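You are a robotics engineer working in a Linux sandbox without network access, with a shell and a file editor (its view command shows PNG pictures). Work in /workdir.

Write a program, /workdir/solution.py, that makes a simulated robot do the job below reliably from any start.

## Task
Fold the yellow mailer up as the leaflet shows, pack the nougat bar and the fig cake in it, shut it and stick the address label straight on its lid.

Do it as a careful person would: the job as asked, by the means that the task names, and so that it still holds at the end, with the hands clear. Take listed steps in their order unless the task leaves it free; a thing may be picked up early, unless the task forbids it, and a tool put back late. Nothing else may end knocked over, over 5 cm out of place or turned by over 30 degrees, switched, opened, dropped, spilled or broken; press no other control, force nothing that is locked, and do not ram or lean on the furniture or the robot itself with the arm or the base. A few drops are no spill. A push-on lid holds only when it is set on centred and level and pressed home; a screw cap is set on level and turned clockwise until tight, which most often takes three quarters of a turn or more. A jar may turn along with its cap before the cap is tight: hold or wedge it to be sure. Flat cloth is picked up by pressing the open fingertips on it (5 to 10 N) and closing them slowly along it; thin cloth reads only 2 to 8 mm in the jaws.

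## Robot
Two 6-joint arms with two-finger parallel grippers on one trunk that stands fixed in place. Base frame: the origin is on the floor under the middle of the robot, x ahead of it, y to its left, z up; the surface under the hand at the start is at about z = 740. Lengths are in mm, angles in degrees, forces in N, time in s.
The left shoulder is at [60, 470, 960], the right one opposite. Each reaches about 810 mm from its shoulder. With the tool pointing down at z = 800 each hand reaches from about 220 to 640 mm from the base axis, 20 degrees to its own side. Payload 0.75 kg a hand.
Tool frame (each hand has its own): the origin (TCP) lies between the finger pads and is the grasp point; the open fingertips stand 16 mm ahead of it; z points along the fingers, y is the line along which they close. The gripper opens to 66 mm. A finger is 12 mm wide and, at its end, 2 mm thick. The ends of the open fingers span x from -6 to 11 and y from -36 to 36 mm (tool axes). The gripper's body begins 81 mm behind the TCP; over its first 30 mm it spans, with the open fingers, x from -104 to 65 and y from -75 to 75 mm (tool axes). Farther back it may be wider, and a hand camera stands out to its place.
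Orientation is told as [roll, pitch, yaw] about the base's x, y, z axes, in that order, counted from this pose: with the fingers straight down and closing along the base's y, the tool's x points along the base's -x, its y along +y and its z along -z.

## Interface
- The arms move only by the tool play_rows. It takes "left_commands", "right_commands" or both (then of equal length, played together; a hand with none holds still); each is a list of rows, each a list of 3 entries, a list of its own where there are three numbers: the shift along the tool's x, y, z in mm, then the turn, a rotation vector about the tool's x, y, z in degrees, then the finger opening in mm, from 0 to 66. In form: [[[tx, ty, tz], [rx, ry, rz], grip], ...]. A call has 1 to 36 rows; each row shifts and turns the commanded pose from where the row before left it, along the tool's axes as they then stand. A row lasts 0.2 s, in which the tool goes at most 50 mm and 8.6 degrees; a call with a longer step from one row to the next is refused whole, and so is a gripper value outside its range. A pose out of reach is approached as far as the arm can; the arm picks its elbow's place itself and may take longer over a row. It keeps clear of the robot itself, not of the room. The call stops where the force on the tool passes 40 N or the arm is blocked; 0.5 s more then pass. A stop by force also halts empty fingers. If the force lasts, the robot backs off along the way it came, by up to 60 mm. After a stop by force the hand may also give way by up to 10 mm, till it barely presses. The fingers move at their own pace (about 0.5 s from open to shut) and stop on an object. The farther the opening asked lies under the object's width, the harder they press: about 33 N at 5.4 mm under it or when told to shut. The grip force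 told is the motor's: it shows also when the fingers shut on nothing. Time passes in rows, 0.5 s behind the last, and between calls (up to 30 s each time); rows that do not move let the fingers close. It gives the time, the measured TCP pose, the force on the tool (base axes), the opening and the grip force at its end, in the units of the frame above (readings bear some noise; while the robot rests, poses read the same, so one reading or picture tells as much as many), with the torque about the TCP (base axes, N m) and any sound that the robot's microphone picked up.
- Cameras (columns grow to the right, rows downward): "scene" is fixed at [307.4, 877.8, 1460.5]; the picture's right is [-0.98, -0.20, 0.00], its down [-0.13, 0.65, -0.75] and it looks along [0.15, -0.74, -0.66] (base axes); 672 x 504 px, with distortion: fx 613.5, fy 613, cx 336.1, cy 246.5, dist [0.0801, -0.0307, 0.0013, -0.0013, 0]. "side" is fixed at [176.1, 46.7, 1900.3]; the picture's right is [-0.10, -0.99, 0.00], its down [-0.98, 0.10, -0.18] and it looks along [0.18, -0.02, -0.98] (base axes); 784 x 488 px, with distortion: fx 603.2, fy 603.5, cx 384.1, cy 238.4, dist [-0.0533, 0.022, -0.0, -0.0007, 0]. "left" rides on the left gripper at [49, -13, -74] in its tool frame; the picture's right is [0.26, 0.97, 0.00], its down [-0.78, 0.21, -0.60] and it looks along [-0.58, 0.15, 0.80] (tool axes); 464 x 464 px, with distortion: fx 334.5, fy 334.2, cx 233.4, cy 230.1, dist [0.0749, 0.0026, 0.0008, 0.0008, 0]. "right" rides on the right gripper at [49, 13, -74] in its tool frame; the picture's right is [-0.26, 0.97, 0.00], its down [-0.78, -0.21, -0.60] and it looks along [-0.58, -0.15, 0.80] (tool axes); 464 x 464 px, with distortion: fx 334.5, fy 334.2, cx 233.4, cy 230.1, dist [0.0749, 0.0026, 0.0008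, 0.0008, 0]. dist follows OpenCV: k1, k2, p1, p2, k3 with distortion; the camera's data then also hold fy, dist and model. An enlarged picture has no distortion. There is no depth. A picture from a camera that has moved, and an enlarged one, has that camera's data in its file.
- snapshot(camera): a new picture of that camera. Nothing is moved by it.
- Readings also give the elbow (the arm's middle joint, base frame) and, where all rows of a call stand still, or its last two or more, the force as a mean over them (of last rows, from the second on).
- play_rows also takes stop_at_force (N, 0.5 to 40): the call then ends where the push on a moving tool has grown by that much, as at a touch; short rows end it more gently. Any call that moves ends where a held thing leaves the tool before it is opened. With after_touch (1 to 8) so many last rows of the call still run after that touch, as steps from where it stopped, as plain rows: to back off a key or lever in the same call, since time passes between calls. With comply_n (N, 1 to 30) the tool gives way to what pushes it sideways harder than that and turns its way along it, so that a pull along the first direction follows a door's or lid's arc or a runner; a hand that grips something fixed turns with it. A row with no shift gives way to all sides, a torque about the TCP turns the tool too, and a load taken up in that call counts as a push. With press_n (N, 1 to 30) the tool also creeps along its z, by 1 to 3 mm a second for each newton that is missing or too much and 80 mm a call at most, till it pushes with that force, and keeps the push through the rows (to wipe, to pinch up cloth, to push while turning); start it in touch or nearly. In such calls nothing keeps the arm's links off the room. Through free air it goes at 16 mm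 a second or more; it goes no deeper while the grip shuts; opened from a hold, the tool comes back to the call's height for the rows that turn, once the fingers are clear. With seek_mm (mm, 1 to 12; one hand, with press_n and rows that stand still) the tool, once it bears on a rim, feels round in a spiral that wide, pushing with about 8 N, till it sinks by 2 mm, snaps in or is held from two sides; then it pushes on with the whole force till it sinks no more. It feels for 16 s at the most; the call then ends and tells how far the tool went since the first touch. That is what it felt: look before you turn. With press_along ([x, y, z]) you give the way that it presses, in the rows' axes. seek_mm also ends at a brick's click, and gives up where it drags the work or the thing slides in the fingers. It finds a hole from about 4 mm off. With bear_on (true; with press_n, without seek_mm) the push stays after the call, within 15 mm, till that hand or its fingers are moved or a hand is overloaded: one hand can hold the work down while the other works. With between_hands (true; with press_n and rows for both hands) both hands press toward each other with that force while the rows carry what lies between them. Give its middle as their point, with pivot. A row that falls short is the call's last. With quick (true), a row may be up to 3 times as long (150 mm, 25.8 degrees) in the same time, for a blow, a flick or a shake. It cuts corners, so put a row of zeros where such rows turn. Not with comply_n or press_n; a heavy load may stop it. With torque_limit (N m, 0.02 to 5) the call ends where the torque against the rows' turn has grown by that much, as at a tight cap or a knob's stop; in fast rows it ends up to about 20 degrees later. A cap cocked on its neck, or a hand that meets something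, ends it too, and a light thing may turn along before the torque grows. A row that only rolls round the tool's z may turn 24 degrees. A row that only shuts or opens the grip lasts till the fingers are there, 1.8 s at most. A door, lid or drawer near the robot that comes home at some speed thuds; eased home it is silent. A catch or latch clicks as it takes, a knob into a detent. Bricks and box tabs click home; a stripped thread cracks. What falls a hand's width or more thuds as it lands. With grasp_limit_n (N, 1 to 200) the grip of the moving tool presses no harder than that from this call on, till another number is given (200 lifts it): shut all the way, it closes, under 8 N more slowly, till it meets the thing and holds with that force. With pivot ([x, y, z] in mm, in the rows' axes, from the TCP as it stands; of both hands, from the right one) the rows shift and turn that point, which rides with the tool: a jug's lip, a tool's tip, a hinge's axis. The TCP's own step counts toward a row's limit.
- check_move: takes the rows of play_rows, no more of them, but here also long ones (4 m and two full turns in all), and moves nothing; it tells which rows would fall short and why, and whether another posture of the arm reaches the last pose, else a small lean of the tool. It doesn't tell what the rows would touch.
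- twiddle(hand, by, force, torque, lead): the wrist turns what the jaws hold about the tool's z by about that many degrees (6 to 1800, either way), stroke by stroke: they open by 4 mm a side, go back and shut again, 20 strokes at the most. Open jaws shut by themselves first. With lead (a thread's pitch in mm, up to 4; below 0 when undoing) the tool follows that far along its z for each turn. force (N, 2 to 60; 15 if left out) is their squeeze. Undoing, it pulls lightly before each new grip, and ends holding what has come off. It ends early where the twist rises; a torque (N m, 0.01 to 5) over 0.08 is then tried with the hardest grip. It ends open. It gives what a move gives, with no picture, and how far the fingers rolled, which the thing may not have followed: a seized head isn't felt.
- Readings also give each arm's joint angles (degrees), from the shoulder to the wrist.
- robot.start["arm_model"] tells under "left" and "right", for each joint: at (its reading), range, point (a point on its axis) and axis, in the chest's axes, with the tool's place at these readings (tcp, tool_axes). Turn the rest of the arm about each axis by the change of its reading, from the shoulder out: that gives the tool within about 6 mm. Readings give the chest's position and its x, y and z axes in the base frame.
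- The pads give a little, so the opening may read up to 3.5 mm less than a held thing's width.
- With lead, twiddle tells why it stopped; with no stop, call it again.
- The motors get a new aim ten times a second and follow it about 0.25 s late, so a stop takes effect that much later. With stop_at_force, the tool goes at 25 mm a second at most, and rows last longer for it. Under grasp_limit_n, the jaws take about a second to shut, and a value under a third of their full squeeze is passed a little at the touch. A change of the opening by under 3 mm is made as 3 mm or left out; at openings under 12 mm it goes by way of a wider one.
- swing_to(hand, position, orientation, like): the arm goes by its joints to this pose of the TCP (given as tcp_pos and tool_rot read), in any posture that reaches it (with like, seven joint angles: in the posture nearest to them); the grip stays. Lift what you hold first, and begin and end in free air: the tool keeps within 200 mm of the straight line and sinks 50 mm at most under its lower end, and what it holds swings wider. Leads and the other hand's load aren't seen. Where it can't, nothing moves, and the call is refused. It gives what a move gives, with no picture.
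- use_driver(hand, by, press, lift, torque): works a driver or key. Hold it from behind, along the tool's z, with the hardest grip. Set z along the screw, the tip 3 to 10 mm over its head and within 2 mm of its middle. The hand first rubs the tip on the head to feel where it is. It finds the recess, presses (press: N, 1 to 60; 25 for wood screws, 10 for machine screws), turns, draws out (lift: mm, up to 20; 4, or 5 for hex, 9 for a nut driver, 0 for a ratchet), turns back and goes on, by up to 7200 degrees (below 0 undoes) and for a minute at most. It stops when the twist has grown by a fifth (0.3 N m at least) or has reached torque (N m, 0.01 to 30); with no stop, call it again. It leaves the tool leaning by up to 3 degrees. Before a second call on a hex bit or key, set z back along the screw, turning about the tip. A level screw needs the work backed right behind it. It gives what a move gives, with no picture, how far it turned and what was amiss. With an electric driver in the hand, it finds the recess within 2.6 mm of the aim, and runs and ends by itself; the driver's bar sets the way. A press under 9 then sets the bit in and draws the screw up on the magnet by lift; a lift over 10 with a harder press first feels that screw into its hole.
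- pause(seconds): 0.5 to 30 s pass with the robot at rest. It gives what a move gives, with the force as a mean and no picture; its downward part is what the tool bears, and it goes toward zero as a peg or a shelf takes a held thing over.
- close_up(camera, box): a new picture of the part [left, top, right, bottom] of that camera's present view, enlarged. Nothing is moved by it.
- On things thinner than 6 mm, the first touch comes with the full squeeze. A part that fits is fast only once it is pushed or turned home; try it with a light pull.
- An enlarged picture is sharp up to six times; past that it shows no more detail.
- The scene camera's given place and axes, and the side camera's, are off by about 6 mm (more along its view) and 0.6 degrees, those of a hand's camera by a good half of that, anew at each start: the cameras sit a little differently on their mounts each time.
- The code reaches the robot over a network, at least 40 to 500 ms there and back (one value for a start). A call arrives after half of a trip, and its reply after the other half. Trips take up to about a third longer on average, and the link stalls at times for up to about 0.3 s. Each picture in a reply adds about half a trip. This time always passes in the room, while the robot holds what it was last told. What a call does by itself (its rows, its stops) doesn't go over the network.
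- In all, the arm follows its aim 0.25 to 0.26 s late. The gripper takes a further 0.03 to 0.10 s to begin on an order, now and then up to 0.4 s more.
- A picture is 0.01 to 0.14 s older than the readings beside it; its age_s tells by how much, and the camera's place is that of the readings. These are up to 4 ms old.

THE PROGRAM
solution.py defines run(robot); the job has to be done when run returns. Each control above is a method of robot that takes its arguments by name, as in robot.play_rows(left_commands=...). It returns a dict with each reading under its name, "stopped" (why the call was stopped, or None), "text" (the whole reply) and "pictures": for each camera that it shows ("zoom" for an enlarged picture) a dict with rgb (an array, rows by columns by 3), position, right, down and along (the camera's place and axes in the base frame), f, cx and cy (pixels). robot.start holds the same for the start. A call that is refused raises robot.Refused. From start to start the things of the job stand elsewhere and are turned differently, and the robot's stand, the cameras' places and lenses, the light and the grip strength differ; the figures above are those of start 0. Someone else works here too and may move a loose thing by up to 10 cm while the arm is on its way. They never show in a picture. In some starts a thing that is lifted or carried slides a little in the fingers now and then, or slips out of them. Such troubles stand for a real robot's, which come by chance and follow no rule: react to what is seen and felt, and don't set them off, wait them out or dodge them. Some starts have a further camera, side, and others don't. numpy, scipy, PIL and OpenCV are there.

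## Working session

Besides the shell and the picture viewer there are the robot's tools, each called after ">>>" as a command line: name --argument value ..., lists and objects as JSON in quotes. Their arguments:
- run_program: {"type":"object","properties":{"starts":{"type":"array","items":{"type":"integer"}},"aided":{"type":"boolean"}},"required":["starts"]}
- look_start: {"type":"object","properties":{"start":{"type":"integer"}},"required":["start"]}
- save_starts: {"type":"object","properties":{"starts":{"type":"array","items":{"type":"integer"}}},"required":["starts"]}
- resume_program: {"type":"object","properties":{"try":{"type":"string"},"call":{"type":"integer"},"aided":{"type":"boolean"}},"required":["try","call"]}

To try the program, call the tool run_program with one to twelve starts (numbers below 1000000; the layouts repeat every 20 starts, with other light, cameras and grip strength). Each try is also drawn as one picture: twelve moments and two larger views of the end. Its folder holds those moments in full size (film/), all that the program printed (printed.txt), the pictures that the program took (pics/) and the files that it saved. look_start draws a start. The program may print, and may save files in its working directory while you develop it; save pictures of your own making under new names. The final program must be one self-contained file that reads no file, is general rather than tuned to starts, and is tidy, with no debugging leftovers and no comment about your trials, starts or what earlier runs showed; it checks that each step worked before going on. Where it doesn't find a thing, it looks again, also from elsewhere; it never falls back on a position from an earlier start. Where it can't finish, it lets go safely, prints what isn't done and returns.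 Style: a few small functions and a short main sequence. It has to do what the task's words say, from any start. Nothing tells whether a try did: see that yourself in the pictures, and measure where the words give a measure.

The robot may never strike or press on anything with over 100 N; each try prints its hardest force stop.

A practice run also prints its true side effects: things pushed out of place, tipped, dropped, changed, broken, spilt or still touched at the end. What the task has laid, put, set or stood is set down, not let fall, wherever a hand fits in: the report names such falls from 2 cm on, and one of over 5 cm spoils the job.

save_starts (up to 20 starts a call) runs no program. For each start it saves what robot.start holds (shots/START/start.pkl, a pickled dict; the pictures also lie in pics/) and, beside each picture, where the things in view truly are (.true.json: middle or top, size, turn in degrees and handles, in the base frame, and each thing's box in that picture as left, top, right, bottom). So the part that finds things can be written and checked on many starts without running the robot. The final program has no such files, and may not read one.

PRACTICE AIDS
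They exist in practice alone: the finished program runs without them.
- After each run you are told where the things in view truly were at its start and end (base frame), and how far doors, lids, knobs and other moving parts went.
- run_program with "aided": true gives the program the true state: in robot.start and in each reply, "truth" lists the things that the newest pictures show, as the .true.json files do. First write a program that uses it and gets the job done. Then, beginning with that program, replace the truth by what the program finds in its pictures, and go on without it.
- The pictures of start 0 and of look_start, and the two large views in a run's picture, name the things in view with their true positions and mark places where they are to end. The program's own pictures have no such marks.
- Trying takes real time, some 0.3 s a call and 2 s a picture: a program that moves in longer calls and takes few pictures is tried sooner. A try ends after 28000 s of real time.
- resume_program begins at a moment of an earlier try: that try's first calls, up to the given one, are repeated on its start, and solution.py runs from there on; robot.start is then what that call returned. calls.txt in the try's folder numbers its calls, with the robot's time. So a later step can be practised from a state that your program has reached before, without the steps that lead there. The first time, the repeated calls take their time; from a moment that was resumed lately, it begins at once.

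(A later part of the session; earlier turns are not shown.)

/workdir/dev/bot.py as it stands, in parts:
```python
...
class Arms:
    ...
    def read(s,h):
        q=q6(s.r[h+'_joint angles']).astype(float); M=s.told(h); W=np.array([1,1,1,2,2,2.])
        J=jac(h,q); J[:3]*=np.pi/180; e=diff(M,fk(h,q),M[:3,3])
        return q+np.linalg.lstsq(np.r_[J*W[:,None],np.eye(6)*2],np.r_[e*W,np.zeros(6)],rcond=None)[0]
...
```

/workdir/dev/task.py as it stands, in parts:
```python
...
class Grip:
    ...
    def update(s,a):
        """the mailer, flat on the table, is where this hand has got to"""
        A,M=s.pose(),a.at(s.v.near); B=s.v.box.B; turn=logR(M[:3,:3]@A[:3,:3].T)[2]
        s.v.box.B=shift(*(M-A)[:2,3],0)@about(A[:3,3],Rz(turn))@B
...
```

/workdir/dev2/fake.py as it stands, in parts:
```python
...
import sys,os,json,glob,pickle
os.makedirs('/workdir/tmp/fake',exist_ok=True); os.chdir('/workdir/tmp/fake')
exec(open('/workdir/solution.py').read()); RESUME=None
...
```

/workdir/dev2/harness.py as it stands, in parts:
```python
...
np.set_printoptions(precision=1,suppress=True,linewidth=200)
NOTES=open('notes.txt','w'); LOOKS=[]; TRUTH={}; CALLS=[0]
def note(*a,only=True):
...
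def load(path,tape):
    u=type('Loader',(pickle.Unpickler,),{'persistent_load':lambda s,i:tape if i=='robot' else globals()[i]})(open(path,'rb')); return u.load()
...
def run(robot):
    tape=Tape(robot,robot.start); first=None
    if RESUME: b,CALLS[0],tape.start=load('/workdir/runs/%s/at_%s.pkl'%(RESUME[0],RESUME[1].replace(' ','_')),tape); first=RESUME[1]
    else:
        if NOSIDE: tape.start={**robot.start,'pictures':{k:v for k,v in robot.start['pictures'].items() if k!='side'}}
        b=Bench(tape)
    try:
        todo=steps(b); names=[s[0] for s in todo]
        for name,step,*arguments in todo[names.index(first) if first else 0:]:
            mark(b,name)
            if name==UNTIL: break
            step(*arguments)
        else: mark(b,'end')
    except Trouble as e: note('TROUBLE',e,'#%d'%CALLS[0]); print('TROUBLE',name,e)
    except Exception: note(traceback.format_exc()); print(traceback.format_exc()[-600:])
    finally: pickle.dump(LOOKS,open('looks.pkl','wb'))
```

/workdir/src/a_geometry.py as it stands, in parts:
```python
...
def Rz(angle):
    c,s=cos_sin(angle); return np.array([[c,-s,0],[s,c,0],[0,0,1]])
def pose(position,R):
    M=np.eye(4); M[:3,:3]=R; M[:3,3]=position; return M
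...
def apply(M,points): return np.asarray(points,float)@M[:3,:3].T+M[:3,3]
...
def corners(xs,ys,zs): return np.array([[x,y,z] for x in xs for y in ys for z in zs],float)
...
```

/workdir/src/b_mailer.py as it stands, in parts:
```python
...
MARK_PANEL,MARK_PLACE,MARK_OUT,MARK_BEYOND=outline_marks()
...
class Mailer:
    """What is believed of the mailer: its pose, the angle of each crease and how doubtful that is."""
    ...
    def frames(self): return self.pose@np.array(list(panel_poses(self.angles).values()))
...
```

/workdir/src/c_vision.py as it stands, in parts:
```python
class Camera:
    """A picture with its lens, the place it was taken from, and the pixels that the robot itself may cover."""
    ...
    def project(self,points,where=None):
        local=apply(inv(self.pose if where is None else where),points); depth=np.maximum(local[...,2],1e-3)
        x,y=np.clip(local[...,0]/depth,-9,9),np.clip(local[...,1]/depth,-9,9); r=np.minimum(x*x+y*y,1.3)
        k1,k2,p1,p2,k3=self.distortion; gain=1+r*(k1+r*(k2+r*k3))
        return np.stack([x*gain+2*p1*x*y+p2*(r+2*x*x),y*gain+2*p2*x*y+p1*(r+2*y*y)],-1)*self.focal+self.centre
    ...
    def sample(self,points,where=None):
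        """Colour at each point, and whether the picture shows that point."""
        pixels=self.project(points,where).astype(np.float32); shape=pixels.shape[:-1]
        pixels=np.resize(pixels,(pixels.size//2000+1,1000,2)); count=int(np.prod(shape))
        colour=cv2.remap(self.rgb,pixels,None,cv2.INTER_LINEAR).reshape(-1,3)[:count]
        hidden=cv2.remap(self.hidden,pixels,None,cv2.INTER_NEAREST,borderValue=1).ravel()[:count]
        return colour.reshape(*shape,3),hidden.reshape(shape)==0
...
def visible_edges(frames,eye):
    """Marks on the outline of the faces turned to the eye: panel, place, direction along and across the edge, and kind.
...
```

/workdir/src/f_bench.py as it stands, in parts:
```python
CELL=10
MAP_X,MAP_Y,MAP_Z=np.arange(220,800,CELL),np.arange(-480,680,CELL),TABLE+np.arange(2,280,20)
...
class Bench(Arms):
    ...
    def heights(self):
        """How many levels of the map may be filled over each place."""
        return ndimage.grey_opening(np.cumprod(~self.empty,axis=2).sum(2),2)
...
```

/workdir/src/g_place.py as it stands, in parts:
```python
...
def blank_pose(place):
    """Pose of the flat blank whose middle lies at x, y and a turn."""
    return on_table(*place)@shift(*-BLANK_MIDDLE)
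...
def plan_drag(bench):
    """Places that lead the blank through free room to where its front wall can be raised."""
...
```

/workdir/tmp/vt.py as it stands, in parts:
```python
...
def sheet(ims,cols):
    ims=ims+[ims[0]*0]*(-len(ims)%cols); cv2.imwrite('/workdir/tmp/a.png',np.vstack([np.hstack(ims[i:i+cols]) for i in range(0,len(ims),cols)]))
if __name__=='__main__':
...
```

>>> run_program --starts '[1,3,9,14]' --aided true

```text
start 1: the program ran to its end; ended at 58 s after 29 calls; force stops 0; side effects: none; picture: runs/057_start1/film.png
truly, at the start (base frame, mm): yellow mailer middle [514.0, -8.0, 741.0], turned 89.0 degrees; nougat bar middle [523.0, 313.0, 748.0], turned -134.0 degrees; yellow mailer inside top [510.0, -8.0, 743.0], turned 89.0 degrees; fig cake middle [381.0, 317.0, 749.0], turned 62.0 degrees; address label middle [394.0, -289.0, 816.0], turned -103.0 degrees; yellow mailer left back ear middle [424.0, -127.0, 741.0], turned to 0.0 degrees (shut 90.0, open 0.0); yellow mailer left lid wing middle [335.0, -112.0, 741.0], turned to 0.0 degrees (shut 90.0, open 0.0); label feeder middle [451.0, -303.0, 777.0], turned -103.0 degrees; yellow mailer left wall top middle [510.0, -169.0, 741.0], turned to 0.0 degrees (shut 90.0, open 0.0); yellow mailer left outer wall middle [511.0, -136.0, 741.0], turned to -0.0 degrees (shut 90.0, open 0.0); yellow mailer left inner wall middle [509.0, -201.0, 741.0], turned to 0.0 degrees (shut 90.0, open 0.0); yellow mailer back wall middle [425.0, -5.0, 741.0], turned to -0.0 degrees (shut 90.0, open 0.0); yellow mailer lid middle [339.0, -3.0, 741.0], turned to -0.0 degrees (shut 90.0, open 0.0); yellow mailer tuck flap middle [255.0, -1.0, 741.0], turned to -0.0 degrees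 (shut 90.0, open 0.0); yellow mailer left front ear middle [598.0, -131.0, 741.0], turned to -0.0 degrees (shut 90.0, open 0.0); yellow mailer right lid wing middle [340.0, 106.0, 741.0], turned to 0.0 degrees (shut 90.0, open 0.0)
truly, at the end (base frame, mm): yellow mailer middle [514.0, -8.0, 741.0], turned 89.0 degrees; nougat bar middle [523.0, 313.0, 748.0], turned -134.0 degrees; yellow mailer inside top [510.0, -8.0, 743.0], turned 89.0 degrees; fig cake middle [381.0, 317.0, 749.0], turned 62.0 degrees; address label middle [394.0, -289.0, 816.0], turned -103.0 degrees; yellow mailer left front ear middle [598.0, -131.0, 741.0], turned to -0.0 degrees (shut 90.0, open 0.0); yellow mailer left outer wall middle [511.0, -136.0, 741.0], turned to -0.0 degrees (shut 90.0, open 0.0); yellow mailer left wall top middle [510.0, -169.0, 741.0], turned to 0.0 degrees (shut 90.0, open 0.0); yellow mailer left inner wall middle [509.0, -201.0, 741.0], turned to 0.0 degrees (shut 90.0, open 0.0); yellow mailer front wall middle [602.0, -10.0, 741.0], turned to 0.0 degrees (shut 90.0, open 0.0); yellow mailer left back ear middle [424.0, -127.0, 741.0], turned to 0.0 degrees (shut 90.0, open 0.0); yellow mailer back wall middle [425.0, -5.0, 741.0], turned to -0.0 degrees (shut 90.0, open 0.0); label feeder middle [451.0, -303.0, 777.0], turned -103.0 degrees; yellow mailer left lid wing middle [335.0, -112.0, 741.0], turned to 0.0 degrees (shut 90.0, open 0.0); yellow mailer right front ear middle [604.0, 111.0, 741.0], turned to -0.0 degrees (shut 90.0, open 0.0); yellow mailer right outer wall middle [517.0, 120.0, 741.0], turned to -0.0 degrees (shut 90.0, open 0.0)
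truly, parts that move: yellow mailer left back ear turns from 90 (shut) to 0 (open) degrees: 0 at the start, 0 to 0 on the way, 0 at the end; yellow mailer left lid wing turns from 90 (shut) to 0 (open) degrees: 0 at the start, 0 to 0 on the way, 0 at the end; yellow mailer left wall top turns from 90 (shut) to 0 (open) degrees: 0 at the start, 0 to 0 on the way, 0 at the end; yellow mailer left outer wall turns from 90 (shut) to 0 (open) degrees: -0 at the start, -0 to -0 on the way, -0 at the end; yellow mailer left inner wall turns from 90 (shut) to 0 (open) degrees: 0 at the start, 0 to 0 on the way, 0 at the end; yellow mailer back wall turns from 90 (shut) to 0 (open) degrees: -0 at the start, -0 to -0 on the way, -0 at the end; yellow mailer lid turns from 90 (shut) to 0 (open) degrees: -0 at the start, -0 to -0 on the way, -0 at the end; yellow mailer tuck flap turns from 90 (shut) to 0 (open) degrees: -0 at the start, -0 to -0 on the way, -0 at the end
                          ~~~~~~~~~~~~^^^^^^^^^^
  File "solution.py", line 529, in picture
    camera.pose=self.rig.camera(name,camera.joints)
                ~~~~~~~~~~~~~~~^^^^^^^^^^^^^^^^^^^^
  File "solution.py", line 331, in camera
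    return self.tool(hand,q,errors)@nudge(self.mount[hand],errors[18:])
           ~~~~~~~~~^^^^^^^^^^^^^^^
  File "solution.py", line 328, in tool
    return nudge(forward(hand,q+errors[:6]+errors[6:12]*weight_torques(hand,q)),errors[12:18],MIDDLE)
                              ~^~~~~~~~~~~
TypeError: unsupported operand type(s) for +: 'NoneType' and 'float'

start 3: the program ran to its end; ended at 167 s after 85 calls; force stops 0; side effects: none; picture: runs/057_start3/film.png
truly, at the start (base frame, mm): yellow mailer middle [233.0, 138.0, 741.0], turned -81.0 degrees; nougat bar middle [449.0, 485.0, 748.0], turned -53.0 degrees; yellow mailer inside top [237.0, 138.0, 743.0], turned -81.0 degrees; fig cake middle [238.0, 419.0, 749.0], turned -154.0 degrees; address label middle [465.0, -336.0, 816.0], turned -73.0 degrees; yellow mailer right outer wall middle [253.0, 11.0, 741.0], turned to -0.0 degrees (shut 90.0, open 0.0); yellow mailer right back ear middle [338.0, 32.0, 741.0], turned to 0.0 degrees (shut 90.0, open 0.0); yellow mailer right wall top middle [259.0, -21.0, 741.0], turned to 0.0 degrees (shut 90.0, open 0.0); yellow mailer right inner wall middle [264.0, -53.0, 741.0], turned to 0.0 degrees (shut 90.0, open 0.0); yellow mailer right front ear middle [166.0, 4.0, 741.0], turned to -0.0 degrees (shut 90.0, open 0.0); yellow mailer back wall middle [320.0, 152.0, 741.0], turned to -0.0 degrees (shut 90.0, open 0.0); yellow mailer right lid wing middle [425.0, 59.0, 741.0], turned to 0.0 degrees (shut 90.0, open 0.0); yellow mailer lid middle [406.0, 166.0, 741.0], turned to -0.0 degrees (shut 90.0, open 0.0); yellow mailer left inner wall middle [202.0, 328.0, 741.0], turned to 0.0 degrees (shut 90.0, open 0.0); yellow mailer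 left back ear middle [299.0, 271.0, 741.0], turned to 0.0 degrees (shut 90.0, open 0.0); yellow mailer left lid wing middle [390.0, 273.0, 741.0], turned to 0.0 degrees (shut 90.0, open 0.0)
truly, at the end (base frame, mm): yellow mailer middle [233.0, 138.0, 741.0], turned -81.0 degrees; nougat bar middle [449.0, 485.0, 748.0], turned -53.0 degrees; yellow mailer inside top [237.0, 138.0, 743.0], turned -81.0 degrees; fig cake middle [238.0, 419.0, 749.0], turned -154.0 degrees; address label middle [465.0, -336.0, 816.0], turned -73.0 degrees; yellow mailer left wall top middle [207.0, 297.0, 741.0], turned to 0.0 degrees (shut 90.0, open 0.0); yellow mailer left inner wall middle [202.0, 328.0, 741.0], turned to 0.0 degrees (shut 90.0, open 0.0); yellow mailer left outer wall middle [212.0, 264.0, 741.0], turned to -0.0 degrees (shut 90.0, open 0.0); yellow mailer left back ear middle [299.0, 271.0, 741.0], turned to 0.0 degrees (shut 90.0, open 0.0); yellow mailer left lid wing middle [390.0, 273.0, 741.0], turned to 0.0 degrees (shut 90.0, open 0.0); yellow mailer back wall middle [320.0, 152.0, 741.0], turned to -0.0 degrees (shut 90.0, open 0.0); yellow mailer front wall middle [146.0, 124.0, 741.0], turned to 0.0 degrees (shut 90.0, open 0.0); yellow mailer lid middle [406.0, 166.0, 741.0], turned to -0.0 degrees (shut 90.0, open 0.0); label feeder middle [521.0, -319.0, 777.0], turned -73.0 degrees; yellow mailer tuck flap middle [488.0, 179.0, 741.0], turned to -0.0 degrees (shut 90.0, open 0.0); yellow mailer right back ear middle [338.0, 32.0, 741.0], turned to 0.0 degrees (shut 90.0, open 0.0)
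truly, parts that move: yellow mailer right outer wall turns from 90 (shut) to 0 (open) degrees: -0 at the start, -0 to -0 on the way, -0 at the end; yellow mailer right back ear turns from 90 (shut) to 0 (open) degrees: 0 at the start, 0 to 0 on the way, 0 at the end; yellow mailer right wall top turns from 90 (shut) to 0 (open) degrees: 0 at the start, 0 to 0 on the way, 0 at the end; yellow mailer right inner wall turns from 90 (shut) to 0 (open) degrees: 0 at the start, 0 to 0 on the way, 0 at the end; yellow mailer right front ear turns from 90 (shut) to 0 (open) degrees: -0 at the start, -0 to -0 on the way, -0 at the end; yellow mailer back wall turns from 90 (shut) to 0 (open) degrees: -0 at the start, -0 to -0 on the way, -0 at the end; yellow mailer right lid wing turns from 90 (shut) to 0 (open) degrees: 0 at the start, 0 to 0 on the way, 0 at the end; yellow mailer lid turns from 90 (shut) to 0 (open) degrees: -0 at the start, -0 to -0 on the way, -0 at the end
TROUBLE place the left hand cannot reach [277. 235. 799.]

start 9: the program ran to its end; ended at 327 s after 229 calls; force stops 0; side effects: none; picture: runs/057_start9/film.png
truly, at the start (base frame, mm): yellow mailer middle [331.0, -2.0, 741.0], turned 172.0 degrees; nougat bar middle [267.0, 380.0, 748.0], turned -151.0 degrees; yellow mailer inside top [331.0, -6.0, 743.0], turned 172.0 degrees; fig cake middle [432.0, 287.0, 749.0], turned 11.0 degrees; address label middle [391.0, -366.0, 816.0], turned -63.0 degrees; yellow mailer back wall middle [319.0, -90.0, 741.0], turned to -0.0 degrees (shut 90.0, open 0.0); yellow mailer left back ear middle [439.0, -105.0, 741.0], turned to 0.0 degrees (shut 90.0, open 0.0); yellow mailer lid middle [307.0, -176.0, 741.0],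 turned to -0.0 degrees (shut 90.0, open 0.0); yellow mailer left outer wall middle [458.0, -20.0, 741.0], turned to -0.0 degrees (shut 90.0, open 0.0); yellow mailer left lid wing middle [414.0, -192.0, 741.0], turned to 0.0 degrees (shut 90.0, open 0.0); yellow mailer front wall middle [344.0, 85.0, 741.0], turned to 0.0 degrees (shut 90.0, open 0.0); yellow mailer left wall top middle [491.0, -25.0, 741.0], turned to 0.0 degrees (shut 90.0, open 0.0); yellow mailer right back ear middle [199.0, -71.0, 741.0], turned to 0.0 degrees (shut 90.0, open 0.0); yellow mailer right front ear middle [224.0, 101.0, 741.0], turned to -0.0 degrees (shut 90.0, open 0.0); yellow mailer right outer wall middle [205.0, 16.0, 741.0], turned to -0.0 degrees (shut 90.0, open 0.0); yellow mailer right lid wing middle [199.0, -162.0, 741.0], turned to 0.0 degrees (shut 90.0, open 0.0)
truly, at the end (base frame, mm): yellow mailer middle [458.0, 18.0, 742.0], turned -132.0 degrees; nougat bar middle [267.0, 380.0, 748.0], turned -151.0 degrees; yellow mailer inside top [461.0, 15.0, 743.0], turned -132.0 degrees; fig cake middle [432.0, 287.0, 749.0], turned 11.0 degrees; address label middle [391.0, -367.0, 816.0], turned -63.0 degrees; yellow mailer back wall middle [524.0, -41.0, 742.0], turned to -0.0 degrees (shut 90.0, open 0.0); yellow mailer front wall middle [392.0, 77.0, 742.0], turned to 0.0 degrees (shut 90.0, open 0.0); yellow mailer right back ear middle [442.0, -130.0, 742.0], turned to 0.2 degrees (shut 90.0, open 0.0); yellow mailer lid middle [588.0, -99.0, 742.0], turned to 0.0 degrees (shut 90.0, open 0.0); yellow mailer right lid wing middle [517.0, -181.0, 742.0], turned to 0.2 degrees (shut 90.0, open 0.0); yellow mailer left front ear middle [474.0, 166.0, 742.0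], turned to 0.0 degrees (shut 90.0, open 0.0); yellow mailer left outer wall middle [543.0, 113.0, 742.0], turned to 0.1 degrees (shut 90.0, open 0.0); yellow mailer right outer wall middle [372.0, -77.0, 742.0], turned to 0.0 degrees (shut 90.0, open 0.0); yellow mailer left wall top middle [565.0, 138.0, 742.0], turned to 0.4 degrees (shut 90.0, open 0.0); yellow mailer right wall top middle [350.0, -102.0, 742.0], turned to 0.0 degrees (shut 90.0, open 0.0); yellow mailer left back ear middle [604.0, 50.0, 742.0], turned to 0.1 degrees (shut 90.0, open 0.0)
truly, parts that move: yellow mailer back wall turns from 90 (shut) to 0 (open) degrees: -0 at the start, -0 to -0 on the way, -0 at the end; yellow mailer left back ear turns from 90 (shut) to 0 (open) degrees: 0 at the start, 0 to 0.1 on the way, 0.1 at the end; yellow mailer lid turns from 90 (shut) to 0 (open) degrees: -0 at the start, -0 to 0.1 on the way, 0 at the end; yellow mailer left outer wall turns from 90 (shut) to 0 (open) degrees: -0 at the start, -0 to 0.2 on the way, 0.1 at the end; yellow mailer left lid wing turns from 90 (shut) to 0 (open) degrees: 0 at the start, 0 to 0.1 on the way, 0.1 at the end; yellow mailer front wall turns from 90 (shut) to 0 (open) degrees: 0 at the start, 0 to 0 on the way, 0 at the end; yellow mailer left wall top turns from 90 (shut) to 0 (open) degrees: 0 at the start, 0 to 0.4 on the way, 0.4 at the end; yellow mailer right back ear turns from 90 (shut) to 0 (open) degrees: 0 at the start, 0 to 0.2 on the way, 0.2 at the end
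TROUBLE place the flat mailer does not follow the fingers

start 14: the program ran to its end; ended at 119 s after 47 calls; force stops 0; side effects: none; picture: runs/057_start14/film.png
truly, at the start (base frame, mm): yellow mailer middle [311.0, 121.0, 741.0], turned -84.0 degrees; nougat bar middle [556.0, 412.0, 748.0], turned -69.0 degrees; yellow mailer inside top [315.0, 121.0, 743.0], turned -84.0 degrees; fig cake middle [407.0, 398.0, 749.0], turned 109.0 degrees; address label middle [466.0, -327.0, 816.0], turned -55.0 degrees; yellow mailer right outer wall middle [323.0, -6.0, 741.0], turned to -0.0 degrees (shut 90.0, open 0.0); yellow mailer right front ear middle [236.0, -8.0, 741.0], turned to -0.0 degrees (shut 90.0, open 0.0); yellow mailer right wall top middle [326.0, -39.0, 741.0], turned to 0.0 degrees (shut 90.0, open 0.0); yellow mailer right inner wall middle [329.0, -71.0, 741.0], turned to 0.0 degrees (shut 90.0, open 0.0); yellow mailer right back ear middle [409.0, 9.0, 741.0], turned to 0.0 degrees (shut 90.0, open 0.0); yellow mailer left back ear middle [386.0, 250.0, 741.0], turned to 0.0 degrees (shut 90.0, open 0.0); yellow mailer front wall middle [223.0, 112.0, 741.0], turned to 0.0 degrees (shut 90.0, open 0.0); yellow mailer left lid wing middle [476.0, 246.0, 741.0], turned to 0.0 degrees (shut 90.0, open 0.0); yellow mailer left inner wall middle [292.0, 313.0, 741.0], turned to 0.0 degrees (shut 90.0, open 0.0); yellow mailer left wall top middle [295.0, 281.0, 741.0], turned to 0.0 degrees (shut 90.0, open 0.0); yellow mailer back wall middle [399.0, 130.0, 741.0], turned to -0.0 degrees (shut 90.0, open 0.0)
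truly, at the end (base frame, mm): yellow mailer middle [311.0, 121.0, 741.0], turned -84.0 degrees; nougat bar middle [556.0, 412.0, 748.0], turned -69.0 degrees; yellow mailer inside top [315.0, 121.0, 743.0], turned -84.0 degrees; fig cake middle [407.0, 398.0, 749.0], turned 109.0 degrees; address label middle [466.0, -327.0, 816.0], turned -55.0 degrees; yellow mailer left back ear middle [386.0, 250.0, 741.0], turned to 0.0 degrees (shut 90.0, open 0.0); yellow mailer right back ear middle [409.0, 9.0, 741.0], turned to 0.0 degrees (shut 90.0, open 0.0); yellow mailer right outer wall middle [323.0, -6.0, 741.0], turned to -0.0 degrees (shut 90.0, open 0.0); yellow mailer left outer wall middle [298.0, 248.0, 741.0], turned to -0.0 degrees (shut 90.0, open 0.0); yellow mailer right wall top middle [326.0, -39.0, 741.0], turned to 0.0 degrees (shut 90.0, open 0.0); yellow mailer left wall top middle [295.0, 281.0, 741.0], turned to 0.0 degrees (shut 90.0, open 0.0); yellow mailer back wall middle [399.0, 130.0, 741.0], turned to -0.0 degrees (shut 90.0, open 0.0); yellow mailer right inner wall middle [329.0, -71.0, 741.0], turned to 0.0 degrees (shut 90.0, open 0.0); yellow mailer left inner wall middle [292.0, 313.0, 741.0], turned to 0.0 degrees (shut 90.0, open 0.0); yellow mailer left lid wing middle [476.0, 246.0, 741.0], turned to 0.0 degrees (shut 90.0, open 0.0); yellow mailer right front ear middle [236.0, -8.0, 741.0], turned to -0.0 degrees (shut 90.0, open 0.0)
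truly, parts that move: yellow mailer right outer wall turns from 90 (shut) to 0 (open) degrees: -0 at the start, -0 to -0 on the way, -0 at the end; yellow mailer right front ear turns from 90 (shut) to 0 (open) degrees: -0 at the start, -0 to -0 on the way, -0 at the end; yellow mailer right wall top turns from 90 (shut) to 0 (open) degrees: 0 at the start, 0 to 0 on the way, 0 at the end; yellow mailer right inner wall turns from 90 (shut) to 0 (open) degrees: 0 at the start, 0 to 0 on the way, 0 at the end; yellow mailer right back ear turns from 90 (shut) to 0 (open) degrees: 0 at the start, 0 to 0 on the way, 0 at the end; yellow mailer left back ear turns from 90 (shut) to 0 (open) degrees: 0 at the start, 0 to 0 on the way, 0 at the end; yellow mailer front wall turns from 90 (shut) to 0 (open) degrees: 0 at the start, 0 to 0 on the way, 0 at the end; yellow mailer left lid wing turns from 90 (shut) to 0 (open) degrees: 0 at the start, 0 to 0 on the way, 0 at the end
TROUBLE place the left hand cannot reach [354. 216. 782.]
```

```bash
cd /workdir; for s in 1 3 14; do echo "--- $s"; cut -c1-170 runs/057_start$s/notes.txt | grep -v "^ *File\|^    " ; done; echo; grep -v "^view\|^solve" runs/057_start9/notes.txt | cut -c1-150 | head -40
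```

```text
--- 1
== survey #0 t 0.0 wall 0
fixed scene 0.95 [-15.5  -7.3  -3.7  -0.    0.3  -2.2] [1.4 1.6 2.1 0.1 0.2 0.1]
fixed side 0.93 [ 1.1 -0.3  7.9  0.   0.1 -1.5] [1.  1.  1.4 0.2 0.3 0.1]
== calibrate left #8 t 7.3 wall 23
view left 0.94 303 [-18.    3.5   3.7  -0.3   2.8  -0.5] [ 41.  23.  76.   0.  82. -47.]
solve 1 2.1 [-0.   0.1 -1.9] [ 0.4  0.7 -0.4 -2.  -2.2 -0.6] [-0. -0. -0.  0. -0. -0.]
view left 0.92 206 [ 5.5  7.5 -5.   0.2  0.2  0.4] [  33.   57.   21.    6.   95. -123.]
view left 0.95 240 [ 8.8  6.8 -5.8  0.5  0.2 -0.1] [  32.   32.   80.   26.   40. -165.]
solve 3 9.1 [ 0.  -0.1  0.1] [ 0.7  0.5 -0.2 -1.6 -1.7 -0.2] [-0. -0.  0. -0. -0. -0.]
view left 0.91 168 [ 2.   0.7 -1.4 -0.1  0.3 -0.3] [  24.   54.   52.   38.   75. -163.]
view left 0.93 213 [-0.6 -1.1  0.4 -0.2 -0.2  0.1] [ 52.  50.  36.   0. 110.   5.]
solve 5 8.6 [ 0.3  0.7 -0. ] [ 0.6  0.2  0.2 -1.5 -2.  -0.5] [ 0.  0.  0. -0. -0. -0.]
view left 0.9 216 [-0.5 -0.9  1.1  0.3 -0.2  0.4] [ 74.  57.  43. -39.  72. 153.]
view left 0.93 200 [ 0.4 -0.6 -0.2  0.6 -0.2  0.3] [ 60.  45.  44.   1.  78. 104.]
view left 0.89 191 [ 0.6 -1.1 -0.2  0.5  0.1  0. ] [ 50.  43.  58.   7.  51. 141.]
solve 8 12.2 [ 0.  -0.9  0. ] [ 0.6 -0.   0.4 -1.5 -2.3 -0.4] [-0. -0.  0.  0.  0.  0.]
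== calibrate right #25 t 48.9 wall 96
view right 0.94 306 [ 2.6 -4.8 -7.4 -0.4  1.3 -2.4] [ 40.  22.  77.   0.  81. -48.]
solve 9 12.6 [0.3 0.4 0. ] [ 0.6 -0.   0.4 -1.5 -2.3 -0.4] [ 0.3 -0.5 -0.1 -0.5 -0.4 -2. ]
Traceback (most recent call last):
TypeError: unsupported operand type(s) for +: 'NoneType' and 'float'

--- 3
== survey #0 t 0.0 wall 0
fixed scene 0.63 [-4.6  0.2  9.6 -0.5 -0.1 -1.2] [1.1 1.8 1.9 0.2 0.4 0.1]
fixed side 0.59 [ 3.1  6.7 11.3 -0.2  0.2 -0.6] [1.1 1.2 2.4 0.6 0.5 0.2]
== calibrate left #8 t 8.6 wall 26
view left 0.77 284 [-3.9  8.9  3.9 -1.   1.9 -0.5] [ 43. -22. 129.   0.  72. -45.]
solve 1 22.7 [-0.   0.1 -0.3] [ 0.2  0.3 -0.2 -0.2 -0.7  0.4] [ 0. -0.  0. -0. -0.  0.]
look moved? #22 scsileri 0.50 [229 135   0 -80] e[-4 -3  1] 
view left 0.18 213 [-17.   42.8  18.6   3.7   4.4 -16.3] [  30.    3.  112.    6.   57. -131.]
look moved? #36 scsileri 0.47 [229 135   0 -80] e[-4 -3  1] 
view left 0.28 240 [-62.  -19.2  -9.3  -0.   -0.9  -9.9] [ 26.  -6. 137.  46.  26. 165.]
look moved? #48 scsileri 0.46 [229 135   0 -80] e[-4 -3  1] 
view left 0.2 268 [-19.4 -57.8 -17.9  -3.7  -4.1  13.5] [ 14.  27. 105.  42.  60. 170.]
view left 0.88 169 [-7.2  4.5 -0.1 -0.6  1.8  0.1] [ 59.  11. 103.   1.  83.  11.]
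view left 0.92 138 [-7.  -4.2 -1.1 -0.6  2.2 -0.1] [ 68.   9. 101.  -3.  56. 112.]
solve 3 6.5 [ 0.1  0.2 -0.7] [ 0.8 -0.1  0.2 -2.1 -0.6  0.7] [ 0. -0. -0. -0.  0. -0.]
view left 0.85 148 [ 1.3 -0.7 -0.8  0.1 -0.2  0.1] [ 59.   2. 124.   1.  25. 152.]
solve 4 5.3 [4.6 7.2 0.3] [ 0.5  0.   0.3 -2.4 -1.   1. ] [ 0. -0.  0. -0.  0.  0.]
== calibrate right #56 t 113.6 wall 225
view right 0.73 271 [ -1.  -14.9   6.3  -0.9  -1.6   1. ] [ 69.  26.  70.   0.  84. -19.]
solve 5 6.4 [-0.1 -0.2  0. ] [ 0.5  0.   0.3 -2.4 -1.   1. ] [-0.5  1.  -0.4  1.6 -1.1  0.2]
look moved? #64 scsileri 0.64 [235 144   0 -81] e[2 6 0] 
view right 0.43 206 [ 8.9 -5.6 11.2  2.7  5.4  0.2] [  57.   45.   43.   -1.   82. -102.]
look moved? #70 scsileri 0.57 [234 144   0 -81] e[1 6 0] 
view right 0.16 217 [-45.5 -26.4   3.3  -0.3  -2.1  11.3] [  61.   27.   87.   -4.   30. -121.]
look moved? #76 scsileri 0.56 [233 145   0 -81] e[0 7 0] 
view right 0.03 244 [-73.5  -6.9   3.7   1.3  -3.9 -12.2] [  45.   53.   54.   35.   62. -149.]
view right 0.89 194 [ 0.2  4.4 -0.5  0.4 -0.  -0.3] [ 65.  45.  47.   0. 103.  16.]
view right 0.87 91 [-3.   7.1 -4.8  0.3 -0.7  1.6] [ 82.  47.  59. -44.  71. 162.]
solve 7 10.2 [ 0.4 -1.   0. ] [ 0.5  0.   0.2 -2.4 -0.9  1. ] [-0.8  0.9 -1.2  1.8  0.5 -0.3]
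view right 0.88 115 [ 4.3  0.8 -0.5 -0.  -0.4 -0.1] [ 72.  44.  45.  -5.  75. 114.]
view right 0.87 157 [ 5.5 -2.4 -1.5 -0.3 -0.2  0. ] [ 75.  58.  28. -11.  65. 168.]
solve 9 13.6 [-0.2 -0.1 -0.1] [ 0.6  0.   0.2 -2.4 -1.   1. ] [-0.3  0.6 -0.9  1.9  1.   0.4]
solve 9 13.4 [-1.9 -1.2 -0.1] [ 0.7  0.   0.2 -2.4 -0.9  1.1] [-0.3  0.5 -0.8  1.9  0.9  0.4]
== place #85 t 166.6 wall 339
plan [281.2 150.5 -80.7] [475.  30. -90.] 20
TROUBLE the left hand cannot reach [277. 235. 799.] #85
--- 14
== survey #0 t 0.0 wall 0
fixed scene 0.92 [10.   4.6  0.5  0.1 -0.1 -0.2] [1.  1.3 1.3 0.1 0.2 0.1]
fixed side 0.86 [-3.9 -1.7  3.2  0.2 -0.  -0.4] [1.1 1.  1.6 0.3 0.4 0.1]
== calibrate left #8 t 8.4 wall 25
view left 0.94 287 [  2.9 -15.7  13.2  -1.9  -0.5  -0.5] [ 34.  -9. 118.   0.  71. -54.]
solve 1 1.4 [ 0.  -0.  -0.3] [-0.2  0.4  0.6 -1.4  0.4  0.4] [ 0. -0. -0.  0.  0.  0.]
view left 0.93 168 [ 3.6  2.4 -2.9  0.3 -0.1  0.2] [  26.   16.   93.    7.   62. -135.]
view left 0.93 184 [ 2.6  5.1 -4.9  0.9 -0.1  0.8] [ 22.   6. 121.  45.  29. 165.]
solve 3 3.2 [-1.6 -2.8 -0.2] [ 0.1  0.   0.  -1.   1.8  0.6] [ 0. -0.  0.  0. -0. -0.]
view left 0.92 196 [ 1.4 -2.1 -1.1  0.1 -0.4 -0. ] [56. 17. 93.  1. 83.  7.]
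view left 0.93 217 [ 1.7 -1.4 -0.4  0.3 -0.3  0.1] [ 67.  13.  95.  -2.  55. 110.]
solve 5 6.3 [ 0.1 -0.9  0. ] [ 0.2 -0.5  0.3 -0.9  1.7  0.6] [ 0.  0.  0. -0.  0. -0.]
view left 0.9 164 [-0.2  0.2 -0.5  0.1 -0.3 -0. ] [ 51.  11. 111.   8.  26. 137.]
solve 6 6.5 [-0.1 -0.   0. ] [ 0.2 -0.6  0.3 -0.9  1.7  0.6] [ 0. -0. -0. -0.  0.  0.]
== calibrate right #24 t 63.8 wall 109
view right 0.95 276 [  1.  -17.3  -4.9  -2.3  -0.9   3.6] [ 60.  29.  65.   0.  86. -28.]
solve 7 10.5 [ 0.  -0.   0.2] [ 0.2 -0.6  0.3 -0.9  1.7  0.8] [-0.3  0.2 -0.3  2.5 -1.   2.7]
view right 0.92 192 [ 0.9 -2.4  1.3  0.3  0.7  0.1] [  50.   49.   37.   -1.   85. -112.]
view right 0.92 173 [ 3.2 -4.9 -1.2  0.1  0.4 -0.5] [  52.   33.   78.    4.   35. -138.]
solve 9 8.8 [ 1.3 -0.4 -0.1] [ 0.1 -0.5  0.3 -0.9  1.7  0.6] [ 0.3 -0.1 -0.9  1.7 -0.5  3.4]
view right 0.91 195 [-0.2 -0.5  1.3 -0.2  0.2  0.2] [  37.   60.   40.   33.   72. -153.]
view right 0.94 228 [ 2.   0.3 -0.9 -0.1 -0.3  0. ] [ 61.  48.  44.  -1. 105.  10.]
solve 11 10.2 [2.4 0.2 0.1] [-0.  -0.5  0.2 -0.9  1.7  0.6] [ 0.1  0.1 -0.9  1.5 -0.7  2.9]
view right 0.9 129 [-0.   0.7 -1.6 -0.3 -0.2 -0.2] [ 80.  45.  64. -44.  68. 160.]
view right 0.89 142 [-0.4 -0.5 -2.3 -0.1 -0.5  0.2] [ 70.  43.  50.  -5.  74. 109.]
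view right 0.86 123 [-0.7  0.4 -0.3  0.  -0.3  0.1] [ 65.  48.  49.  -6.  55. 156.]
solve 14 12.1 [0.2 0.  0. ] [-0.1 -0.5  0.2 -0.9  1.7  0.6] [ 0.1 -0.  -0.8  1.5 -0.7  2.8]
== place #41 t 108.4 wall 193
plan [359.3 131.3 -84.2] [475.  30. -90.] 13
look over #47 scsileri 0.87 [310 126   0 -84] e[-1  5  0] 
TROUBLE the left hand cannot reach [354. 216. 782.] #47

== survey #0 t 0.0 wall 0
fixed scene 0.64 [-10.1   3.9  -3.7   0.2  -0.1  -0.2] [1.7 1.6 2.5 0.3 0.3 0.1]
fixed side 0.72 [-1.8 -2.4 11.2 -0.2 -0.5 -0.3] [1.1 1.  1.8 0.4 0.4 0.1]
== calibrate left #8 t 9.3 wall 27
== calibrate right #25 t 53.6 wall 103
== place #36 t 83.0 wall 157
plan [323.4 -52.9 171.7] [475. -10. 260.] 16
look over #42 scsileri 0.55 [331  -3   0 172] e[ 0 -1  0] 
 . dragged #47  L e[6 1 1] w0.0 g25 R e[-7  6  3] w0.0 g25 
look dragged #53 scsileri 0.80 [ 388   23    0 -172] e[-2 -1 -1] 
plan [ 395.8  -26.8 -171.5] [ 475.  -10. -100.] 9
look over #59 scsileri 0.79 [ 389   22    0 -172] e[-1 -2 -1] 
 . dragged #63  L e[1 1 1] w0.0 g25 R e[-9  9  3] w0.0 g25 
look dragged #69 scsileri 0.84 [ 398   15    0 -165] e[-2 -2 -1] 
plan [ 411.7  -32.8 -164.7] [ 475.  -10. -100.] 7
look over #75 scsileri 0.83 [ 399   15    0 -165] e[-1 -2 -1] 
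 . dragged #79  L e[8 4 1] w0.0 g24 R e[-10  10   3] w0.0 g24 
look dragged #85 scsileri 0.87 [ 402   18    0 -162] e[-1 -1 -1] 
plan [ 417.8  -29.9 -161.5] [ 475.  -10. -100.] 7
look over #91 scsileri 0.86 [ 402   17    0 -161] e[-1 -2  0] 
 . dragged #95  L e[9 4 1] w0.0 g25 R e[-10  10   3] w0.0 g25 
look dragged #101 scsileri 0.88 [ 404   19    0 -160] e[-1 -2  0] 
plan [ 421.   -28.  -160.1] [ 475.  -10. -100.] 7
look over #107 scsileri 0.87 [ 404   19    0 -160] e[-1 -2  0] 
 . dragged #111  L e[8 5 1] w0.0 g24 R e[-12  11   3] w0.0 g24 
look dragged #117 scsileri 0.88 [ 406   22    0 -158] e[-2 -1  0] 
plan [ 425.   -24.9 -158.1] [ 475.  -10. -100.] 7
look over #123 scsileri 0.87 [ 406   21    0 -158] e[-2 -2  0] 
 . dragged #127  L e[4 1 2] w0.0 g25 R e[-9  8  3] w0.0 g25 
look dragged #133 scsileri 0.91 [ 417   21    0 -151] e[-1 -2  0] 
plan [ 440.5  -23.1 -151.4] [ 475.  -10. -100.] 6
look over #139 scsileri 0.91 [ 416   21    0 -151] e[-2 -2  0] 
 . dragged #143  L e[7 4 1] w0.0 g25 R e[-11  10   3] w0.0 g24 
look dragged #149 scsileri 0.93 [ 423   18    0 -147] e[-1 -1 -1] 
plan [ 450.4  -24.2 -146.8] [ 475.  -10. -100.] 6
look over #155 scsileri 0.93 [ 423   18    0 -147] e[-1 -1 -1] 
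 . dragged #159  L e[2 1 2] w0.0 g25 R e[-10   8   3] w0.0 g25 
look dragged #165 scsileri 0.93 [ 428   13    0 -144] e[-1 -1  0] 
plan [ 457.   -28.  -144.4] [ 475.  -10. -100.] 5
look over #171 scsileri 0.94 [ 428   13    0 -144] e[-1 -1  0] 
```

```bash
cd /workdir && cat > dev2/lib.py <<'E'
import sys,glob,pickle,os,json
os.makedirs('/workdir/tmp/fake',exist_ok=True); os.chdir('/workdir/tmp/fake')
for f in sorted(glob.glob('/workdir/src/*.py')): exec(open(f).read())
exec(open('/workdir/dev2/harness.py').read().replace("open('notes.txt','w')","sys.stdout"))
def rundir(p): return sorted(glob.glob('/workdir/runs/%s*'%('' if p=='-' else p)))[-1]
def cam_of(d):
    c=Camera.__new__(Camera); c.__dict__.update(d); c.rgb=cv2.imdecode(d['rgb'],1).astype(np.float32); c.hidden=cv2.imdecode(d['hidden'],0); return c
def looks(p): return pickle.load(open(rundir(p)+'/looks.pkl','rb'))
def bench_at(p,step):
    b,n,st=load(rundir(p)+'/at_%s.pkl'%step.replace(' ','_'),None); return b
def overlay(c,m,size=400,pad=25,dots=True):
    im=(255*(c.rgb[...,::-1]/255)**.75).astype(np.uint8).copy()
    if dots: im[c.hidden>0]=(im[c.hidden>0]*.8).astype(np.uint8)+np.uint8([25,0,0])
    panel,place,along,across,kind=visible_edges(m.frames(),c.pose[:3,3]); uv=c.project(place)
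    lo=np.clip(uv.min(0)-pad,0,c.size-20).astype(int); hi=np.clip(uv.max(0)+pad,20,c.size).astype(int); k=size/(hi-lo).max()
    im=cv2.resize(im[lo[1]:hi[1],lo[0]:hi[0]],None,fx=k,fy=k,interpolation=cv2.INTER_AREA if k<1 else cv2.INTER_CUBIC)
    if dots:
        for p,kd in zip((uv-lo+.5)*k-.5,kind): cv2.circle(im,tuple(np.round(p).astype(int).tolist()),1,[(255,0,255),(0,0,255),(255,80,0)][kd],-1)
    o=np.zeros((size,size,3),np.uint8); o[:im.shape[0],:im.shape[1]]=im[:size,:size]; return o
def sheet(ims,cols):
    H=max(i.shape[0] for i in ims); W=max(i.shape[1] for i in ims); ims=[np.pad(i,((0,H-i.shape[0]),(0,W-i.shape[1]),(0,0))) for i in ims]
    ims=ims+[ims[0]*0]*(-len(ims)%cols); cv2.imwrite('/workdir/tmp/a.png',np.vstack([np.hstack(ims[i:i+cols]) for i in range(0,len(ims),cols)]))
def map_image(b,places=(),k=3):
    H=b.heights(); im=cv2.applyColorMap((H*18).astype(np.uint8),cv2.COLORMAP_JET); im[H==0]=255; im=cv2.resize(im,None,fx=k,fy=k,interpolation=0)
    im=np.pad(im,((10*k,0),(0,0),(0,0)),constant_values=200)
    for i,p in enumerate(places):
        for q in apply(blank_pose(p),MARK_PLACE[MARK_BEYOND<0]): cv2.circle(im,(int((q[1]-MAP_Y[0]+5)/CELL*k),int((q[0]-MAP_X[0]+105)/CELL*k)),0,[(0,150,0),(255,0,255),(0,0,0)][min(i,1)+(i==len(places)-1)],-1)
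    return im[::-1,::-1].copy()
E
cat > dev2/lk.py <<'E'
"""lk.py RUN calls(comma) [size cols cams nodots]"""
exec(open('/workdir/dev2/lib.py').read())
A=sys.argv+['']*5; L={l['call']:l for l in looks(A[1])}; ims=[]
for n in A[2].split(','):
    l=L[int(n)]
    for d in l['cams']:
        if A[5] and d['name'][:2] not in A[5]: continue
        im=overlay(cam_of(d),Mailer(*l['seen']),int(A[3] or 330),dots=not A[6]); cv2.putText(im,n+' '+l['tag']+' '+d['name'],(3,12),0,.4,(255,255,255),1); ims.append(im)
sheet(ims,int(A[4] or 4))
E
python3 - <<'E'
exec(open('/workdir/dev2/lib.py').read())
ims=[]
for s in (9,3,14):
    b=bench_at('057_start%d'%s,'place'); p=plan_drag(b); ims.append(map_image(b,[p[0],*p[4:-1:4],p[-1]]))
L=looks('057_start9')
for l in L[1:8:3]: ims.append(overlay(cam_of(l['cams'][1]),Mailer(*l['seen']),340,pad=150))
sheet(ims,3)
E
```

```text
(no output)
```

View /workdir/tmp/a.png

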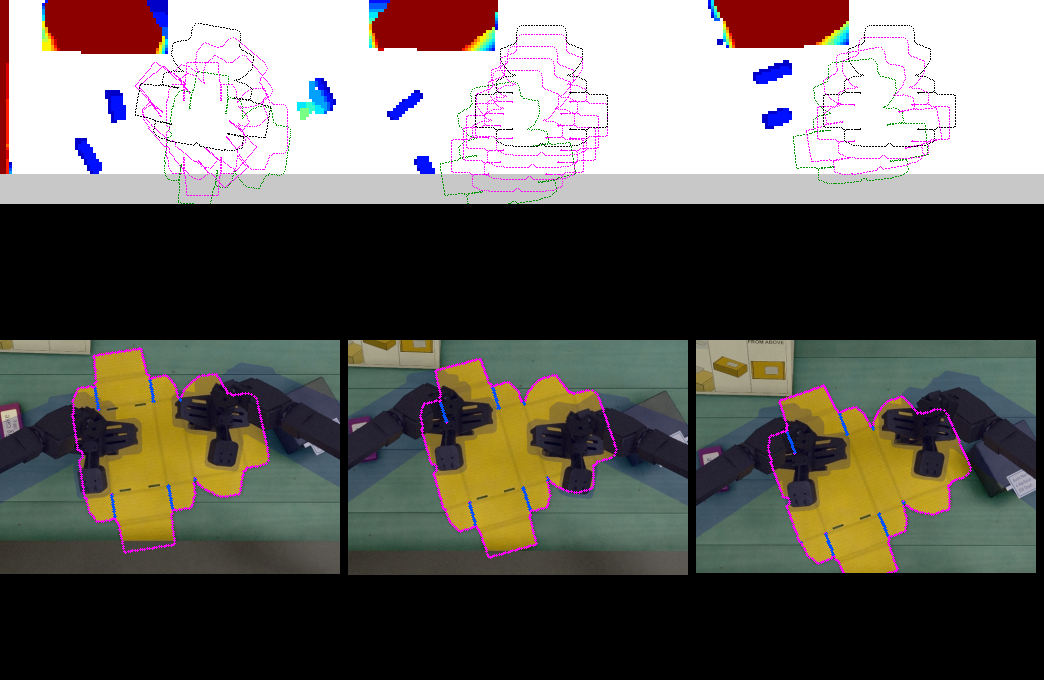

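```bash
cd /workdir && cat > tmp/col.py <<'E'
exec(open('/workdir/dev2/lib.py').read())
np.set_printoptions(precision=2)
teal=lambda c:(c[...,1]-c[...,0])/(c.sum(-1)+30)
blue=lambda c:(c[...,2]-c[...,1])/(c.sum(-1)+30)
for s in range(20):
    st=pickle.load(open(f'/workdir/shots/{s}/start.pkl','rb')); T={}
    for f in sorted(glob.glob(f'/workdir/shots/{s}/pics/*.true.json')):
        for t in json.load(open(f))['things']: T[t['name']]=t
    o=[]
    for n in ('scene','side'):
        c=Camera(st['pictures'][n]); c.rgb=cv2.blur(c.rgb,(3,3)); P=corners(np.arange(230,620,10),np.arange(-400,560,10),[740]); col,sh=c.sample(P); t=teal(col[sh]); tb=t>.5*np.percentile(t,90)
        k='address label'; f,sh2=c.sample(apply(pose(T[k]['centre'],Rz(T[k]['yaw'])),corners([-30,0,30],[55,70,85],[0]))); f=np.median(f,0); tbl=np.median(col[sh][tb],0)
        o.append('%s table %s %.2f %.2f feeder %s %.2f %.2f p90 %.2f'%(n[:2],tbl.astype(int),teal(tbl),blue(tbl),f.astype(int),teal(f),blue(f),np.percentile(teal(c.rgb),85)))
    print(s,*o)
E
python3 tmp/col.py
```

```text
0 sc table [60 95 83] 0.13 -0.04 feeder [48 57 60] 0.04 0.02 p90 0.13 si table [ 74 105  91] 0.10 -0.05 feeder [73 78 77] 0.02 -0.00 p90 0.11
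1 sc table [67 97 90] 0.11 -0.02 feeder [33 25 20] -0.07 -0.05 p90 0.09 si table [ 72 101  92] 0.10 -0.03 feeder [14 10  9] -0.07 -0.02 p90 0.10
2 sc table [ 81 107  95] 0.08 -0.04 feeder [80 76 75] -0.02 -0.00 p90 0.08 si table [ 83 106  91] 0.07 -0.05 feeder [84 80 80] -0.02 -0.00 p90 0.07
3 sc table [ 69 102  89] 0.11 -0.05 feeder [52 54 56] 0.01 0.01 p90 0.11 si table [67 96 85] 0.11 -0.04 feeder [54 56 57] 0.01 0.00 p90 -0.01
4 sc table [ 86 120 108] 0.10 -0.03 feeder [82 87 88] 0.02 0.00 p90 0.10 si table [ 84 115 105] 0.09 -0.03 feeder [75 72 68] -0.02 -0.01 p90 0.09
5 sc table [ 82 111  96] 0.09 -0.04 feeder [ 87 100  95] 0.04 -0.02 p90 0.08 si table [70 99 86] 0.10 -0.05 feeder [65 68 69] 0.01 0.00 p90 0.09
6 sc table [67 99 93] 0.11 -0.02 feeder [72 76 77] 0.02 0.00 p90 0.11 si table [ 84 119 110] 0.10 -0.03 feeder [82 85 90] 0.01 0.02 p90 0.10
7 sc table [65 94 86] 0.10 -0.03 feeder [6 5 3] -0.03 -0.05 p90 0.10 si table [ 67 102  96] 0.12 -0.02 feeder [72 79 86] 0.03 0.03 p90 0.10
8 sc table [ 75 108 103] 0.11 -0.02 feeder [66 73 80] 0.03 0.03 p90 0.11 si table [ 70 107  99] 0.12 -0.02 feeder [57 66 72] 0.04 0.03 p90 0.11
9 sc table [52 77 67] 0.11 -0.05 feeder [53 56 56] 0.01 0.00 p90 0.10 si table [70 98 83] 0.10 -0.05 feeder [72 72 68] -0.00 -0.01 p90 0.09
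10 sc table [55 94 98] 0.14 0.01 feeder [ 3  5 11] 0.04 0.12 p90 0.13 si table [ 62 103 107] 0.13 0.01 feeder [48 60 75] 0.06 0.07 p90 0.13
11 sc table [ 73 102  90] 0.10 -0.04 feeder [53 57 59] 0.02 0.01 p90 0.10 si table [71 99 85] 0.10 -0.05 feeder [65 65 66] 0.00 0.00 p90 0.09
12 sc table [64 98 86] 0.12 -0.04 feeder [48 48 37] -0.00 -0.07 p90 0.11 si table [62 96 86] 0.12 -0.04 feeder [49 56 58] 0.04 0.01 p90 0.12
13 sc table [54 91 82] 0.14 -0.03 feeder [38 49 55] 0.06 0.04 p90 0.14 si table [55 90 81] 0.13 -0.03 feeder [36 46 51] 0.06 0.03 p90 0.02
14 sc table [62 99 91] 0.13 -0.03 feeder [47 55 62] 0.04 0.03 p90 0.12 si table [64 97 88] 0.12 -0.03 feeder [42 49 54] 0.04 0.03 p90 0.11
15 sc table [ 69 102  93] 0.11 -0.03 feeder [69 76 80] 0.03 0.02 p90 0.11 si table [ 70 101  91] 0.11 -0.03 feeder [74 78 81] 0.01 0.01 p90 0.10
16 sc table [ 87 131 128] 0.12 -0.01 feeder [71 81 93] 0.04 0.05 p90 0.11 si table [ 85 126 125] 0.11 -0.00 feeder [69 79 90] 0.04 0.04 p90 0.12
17 sc table [65 99 93] 0.12 -0.02 feeder [68 75 81] 0.03 0.02 p90 0.10 si table [64 97 93] 0.12 -0.02 feeder [70 72 75] 0.01 0.01 p90 0.02
18 sc table [ 80 121 112] 0.12 -0.03 feeder [8 9 5] 0.01 -0.08 p90 0.12 si table [ 78 117 107] 0.12 -0.03 feeder [53 62 65] 0.04 0.02 p90 0.02
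19 sc table [ 87 120 106] 0.10 -0.04 feeder [90 94 95] 0.01 0.00 p90 0.10 si table [110 147 130] 0.09 -0.04 feeder [115 118 117] 0.01 -0.00 p90 0.08
```

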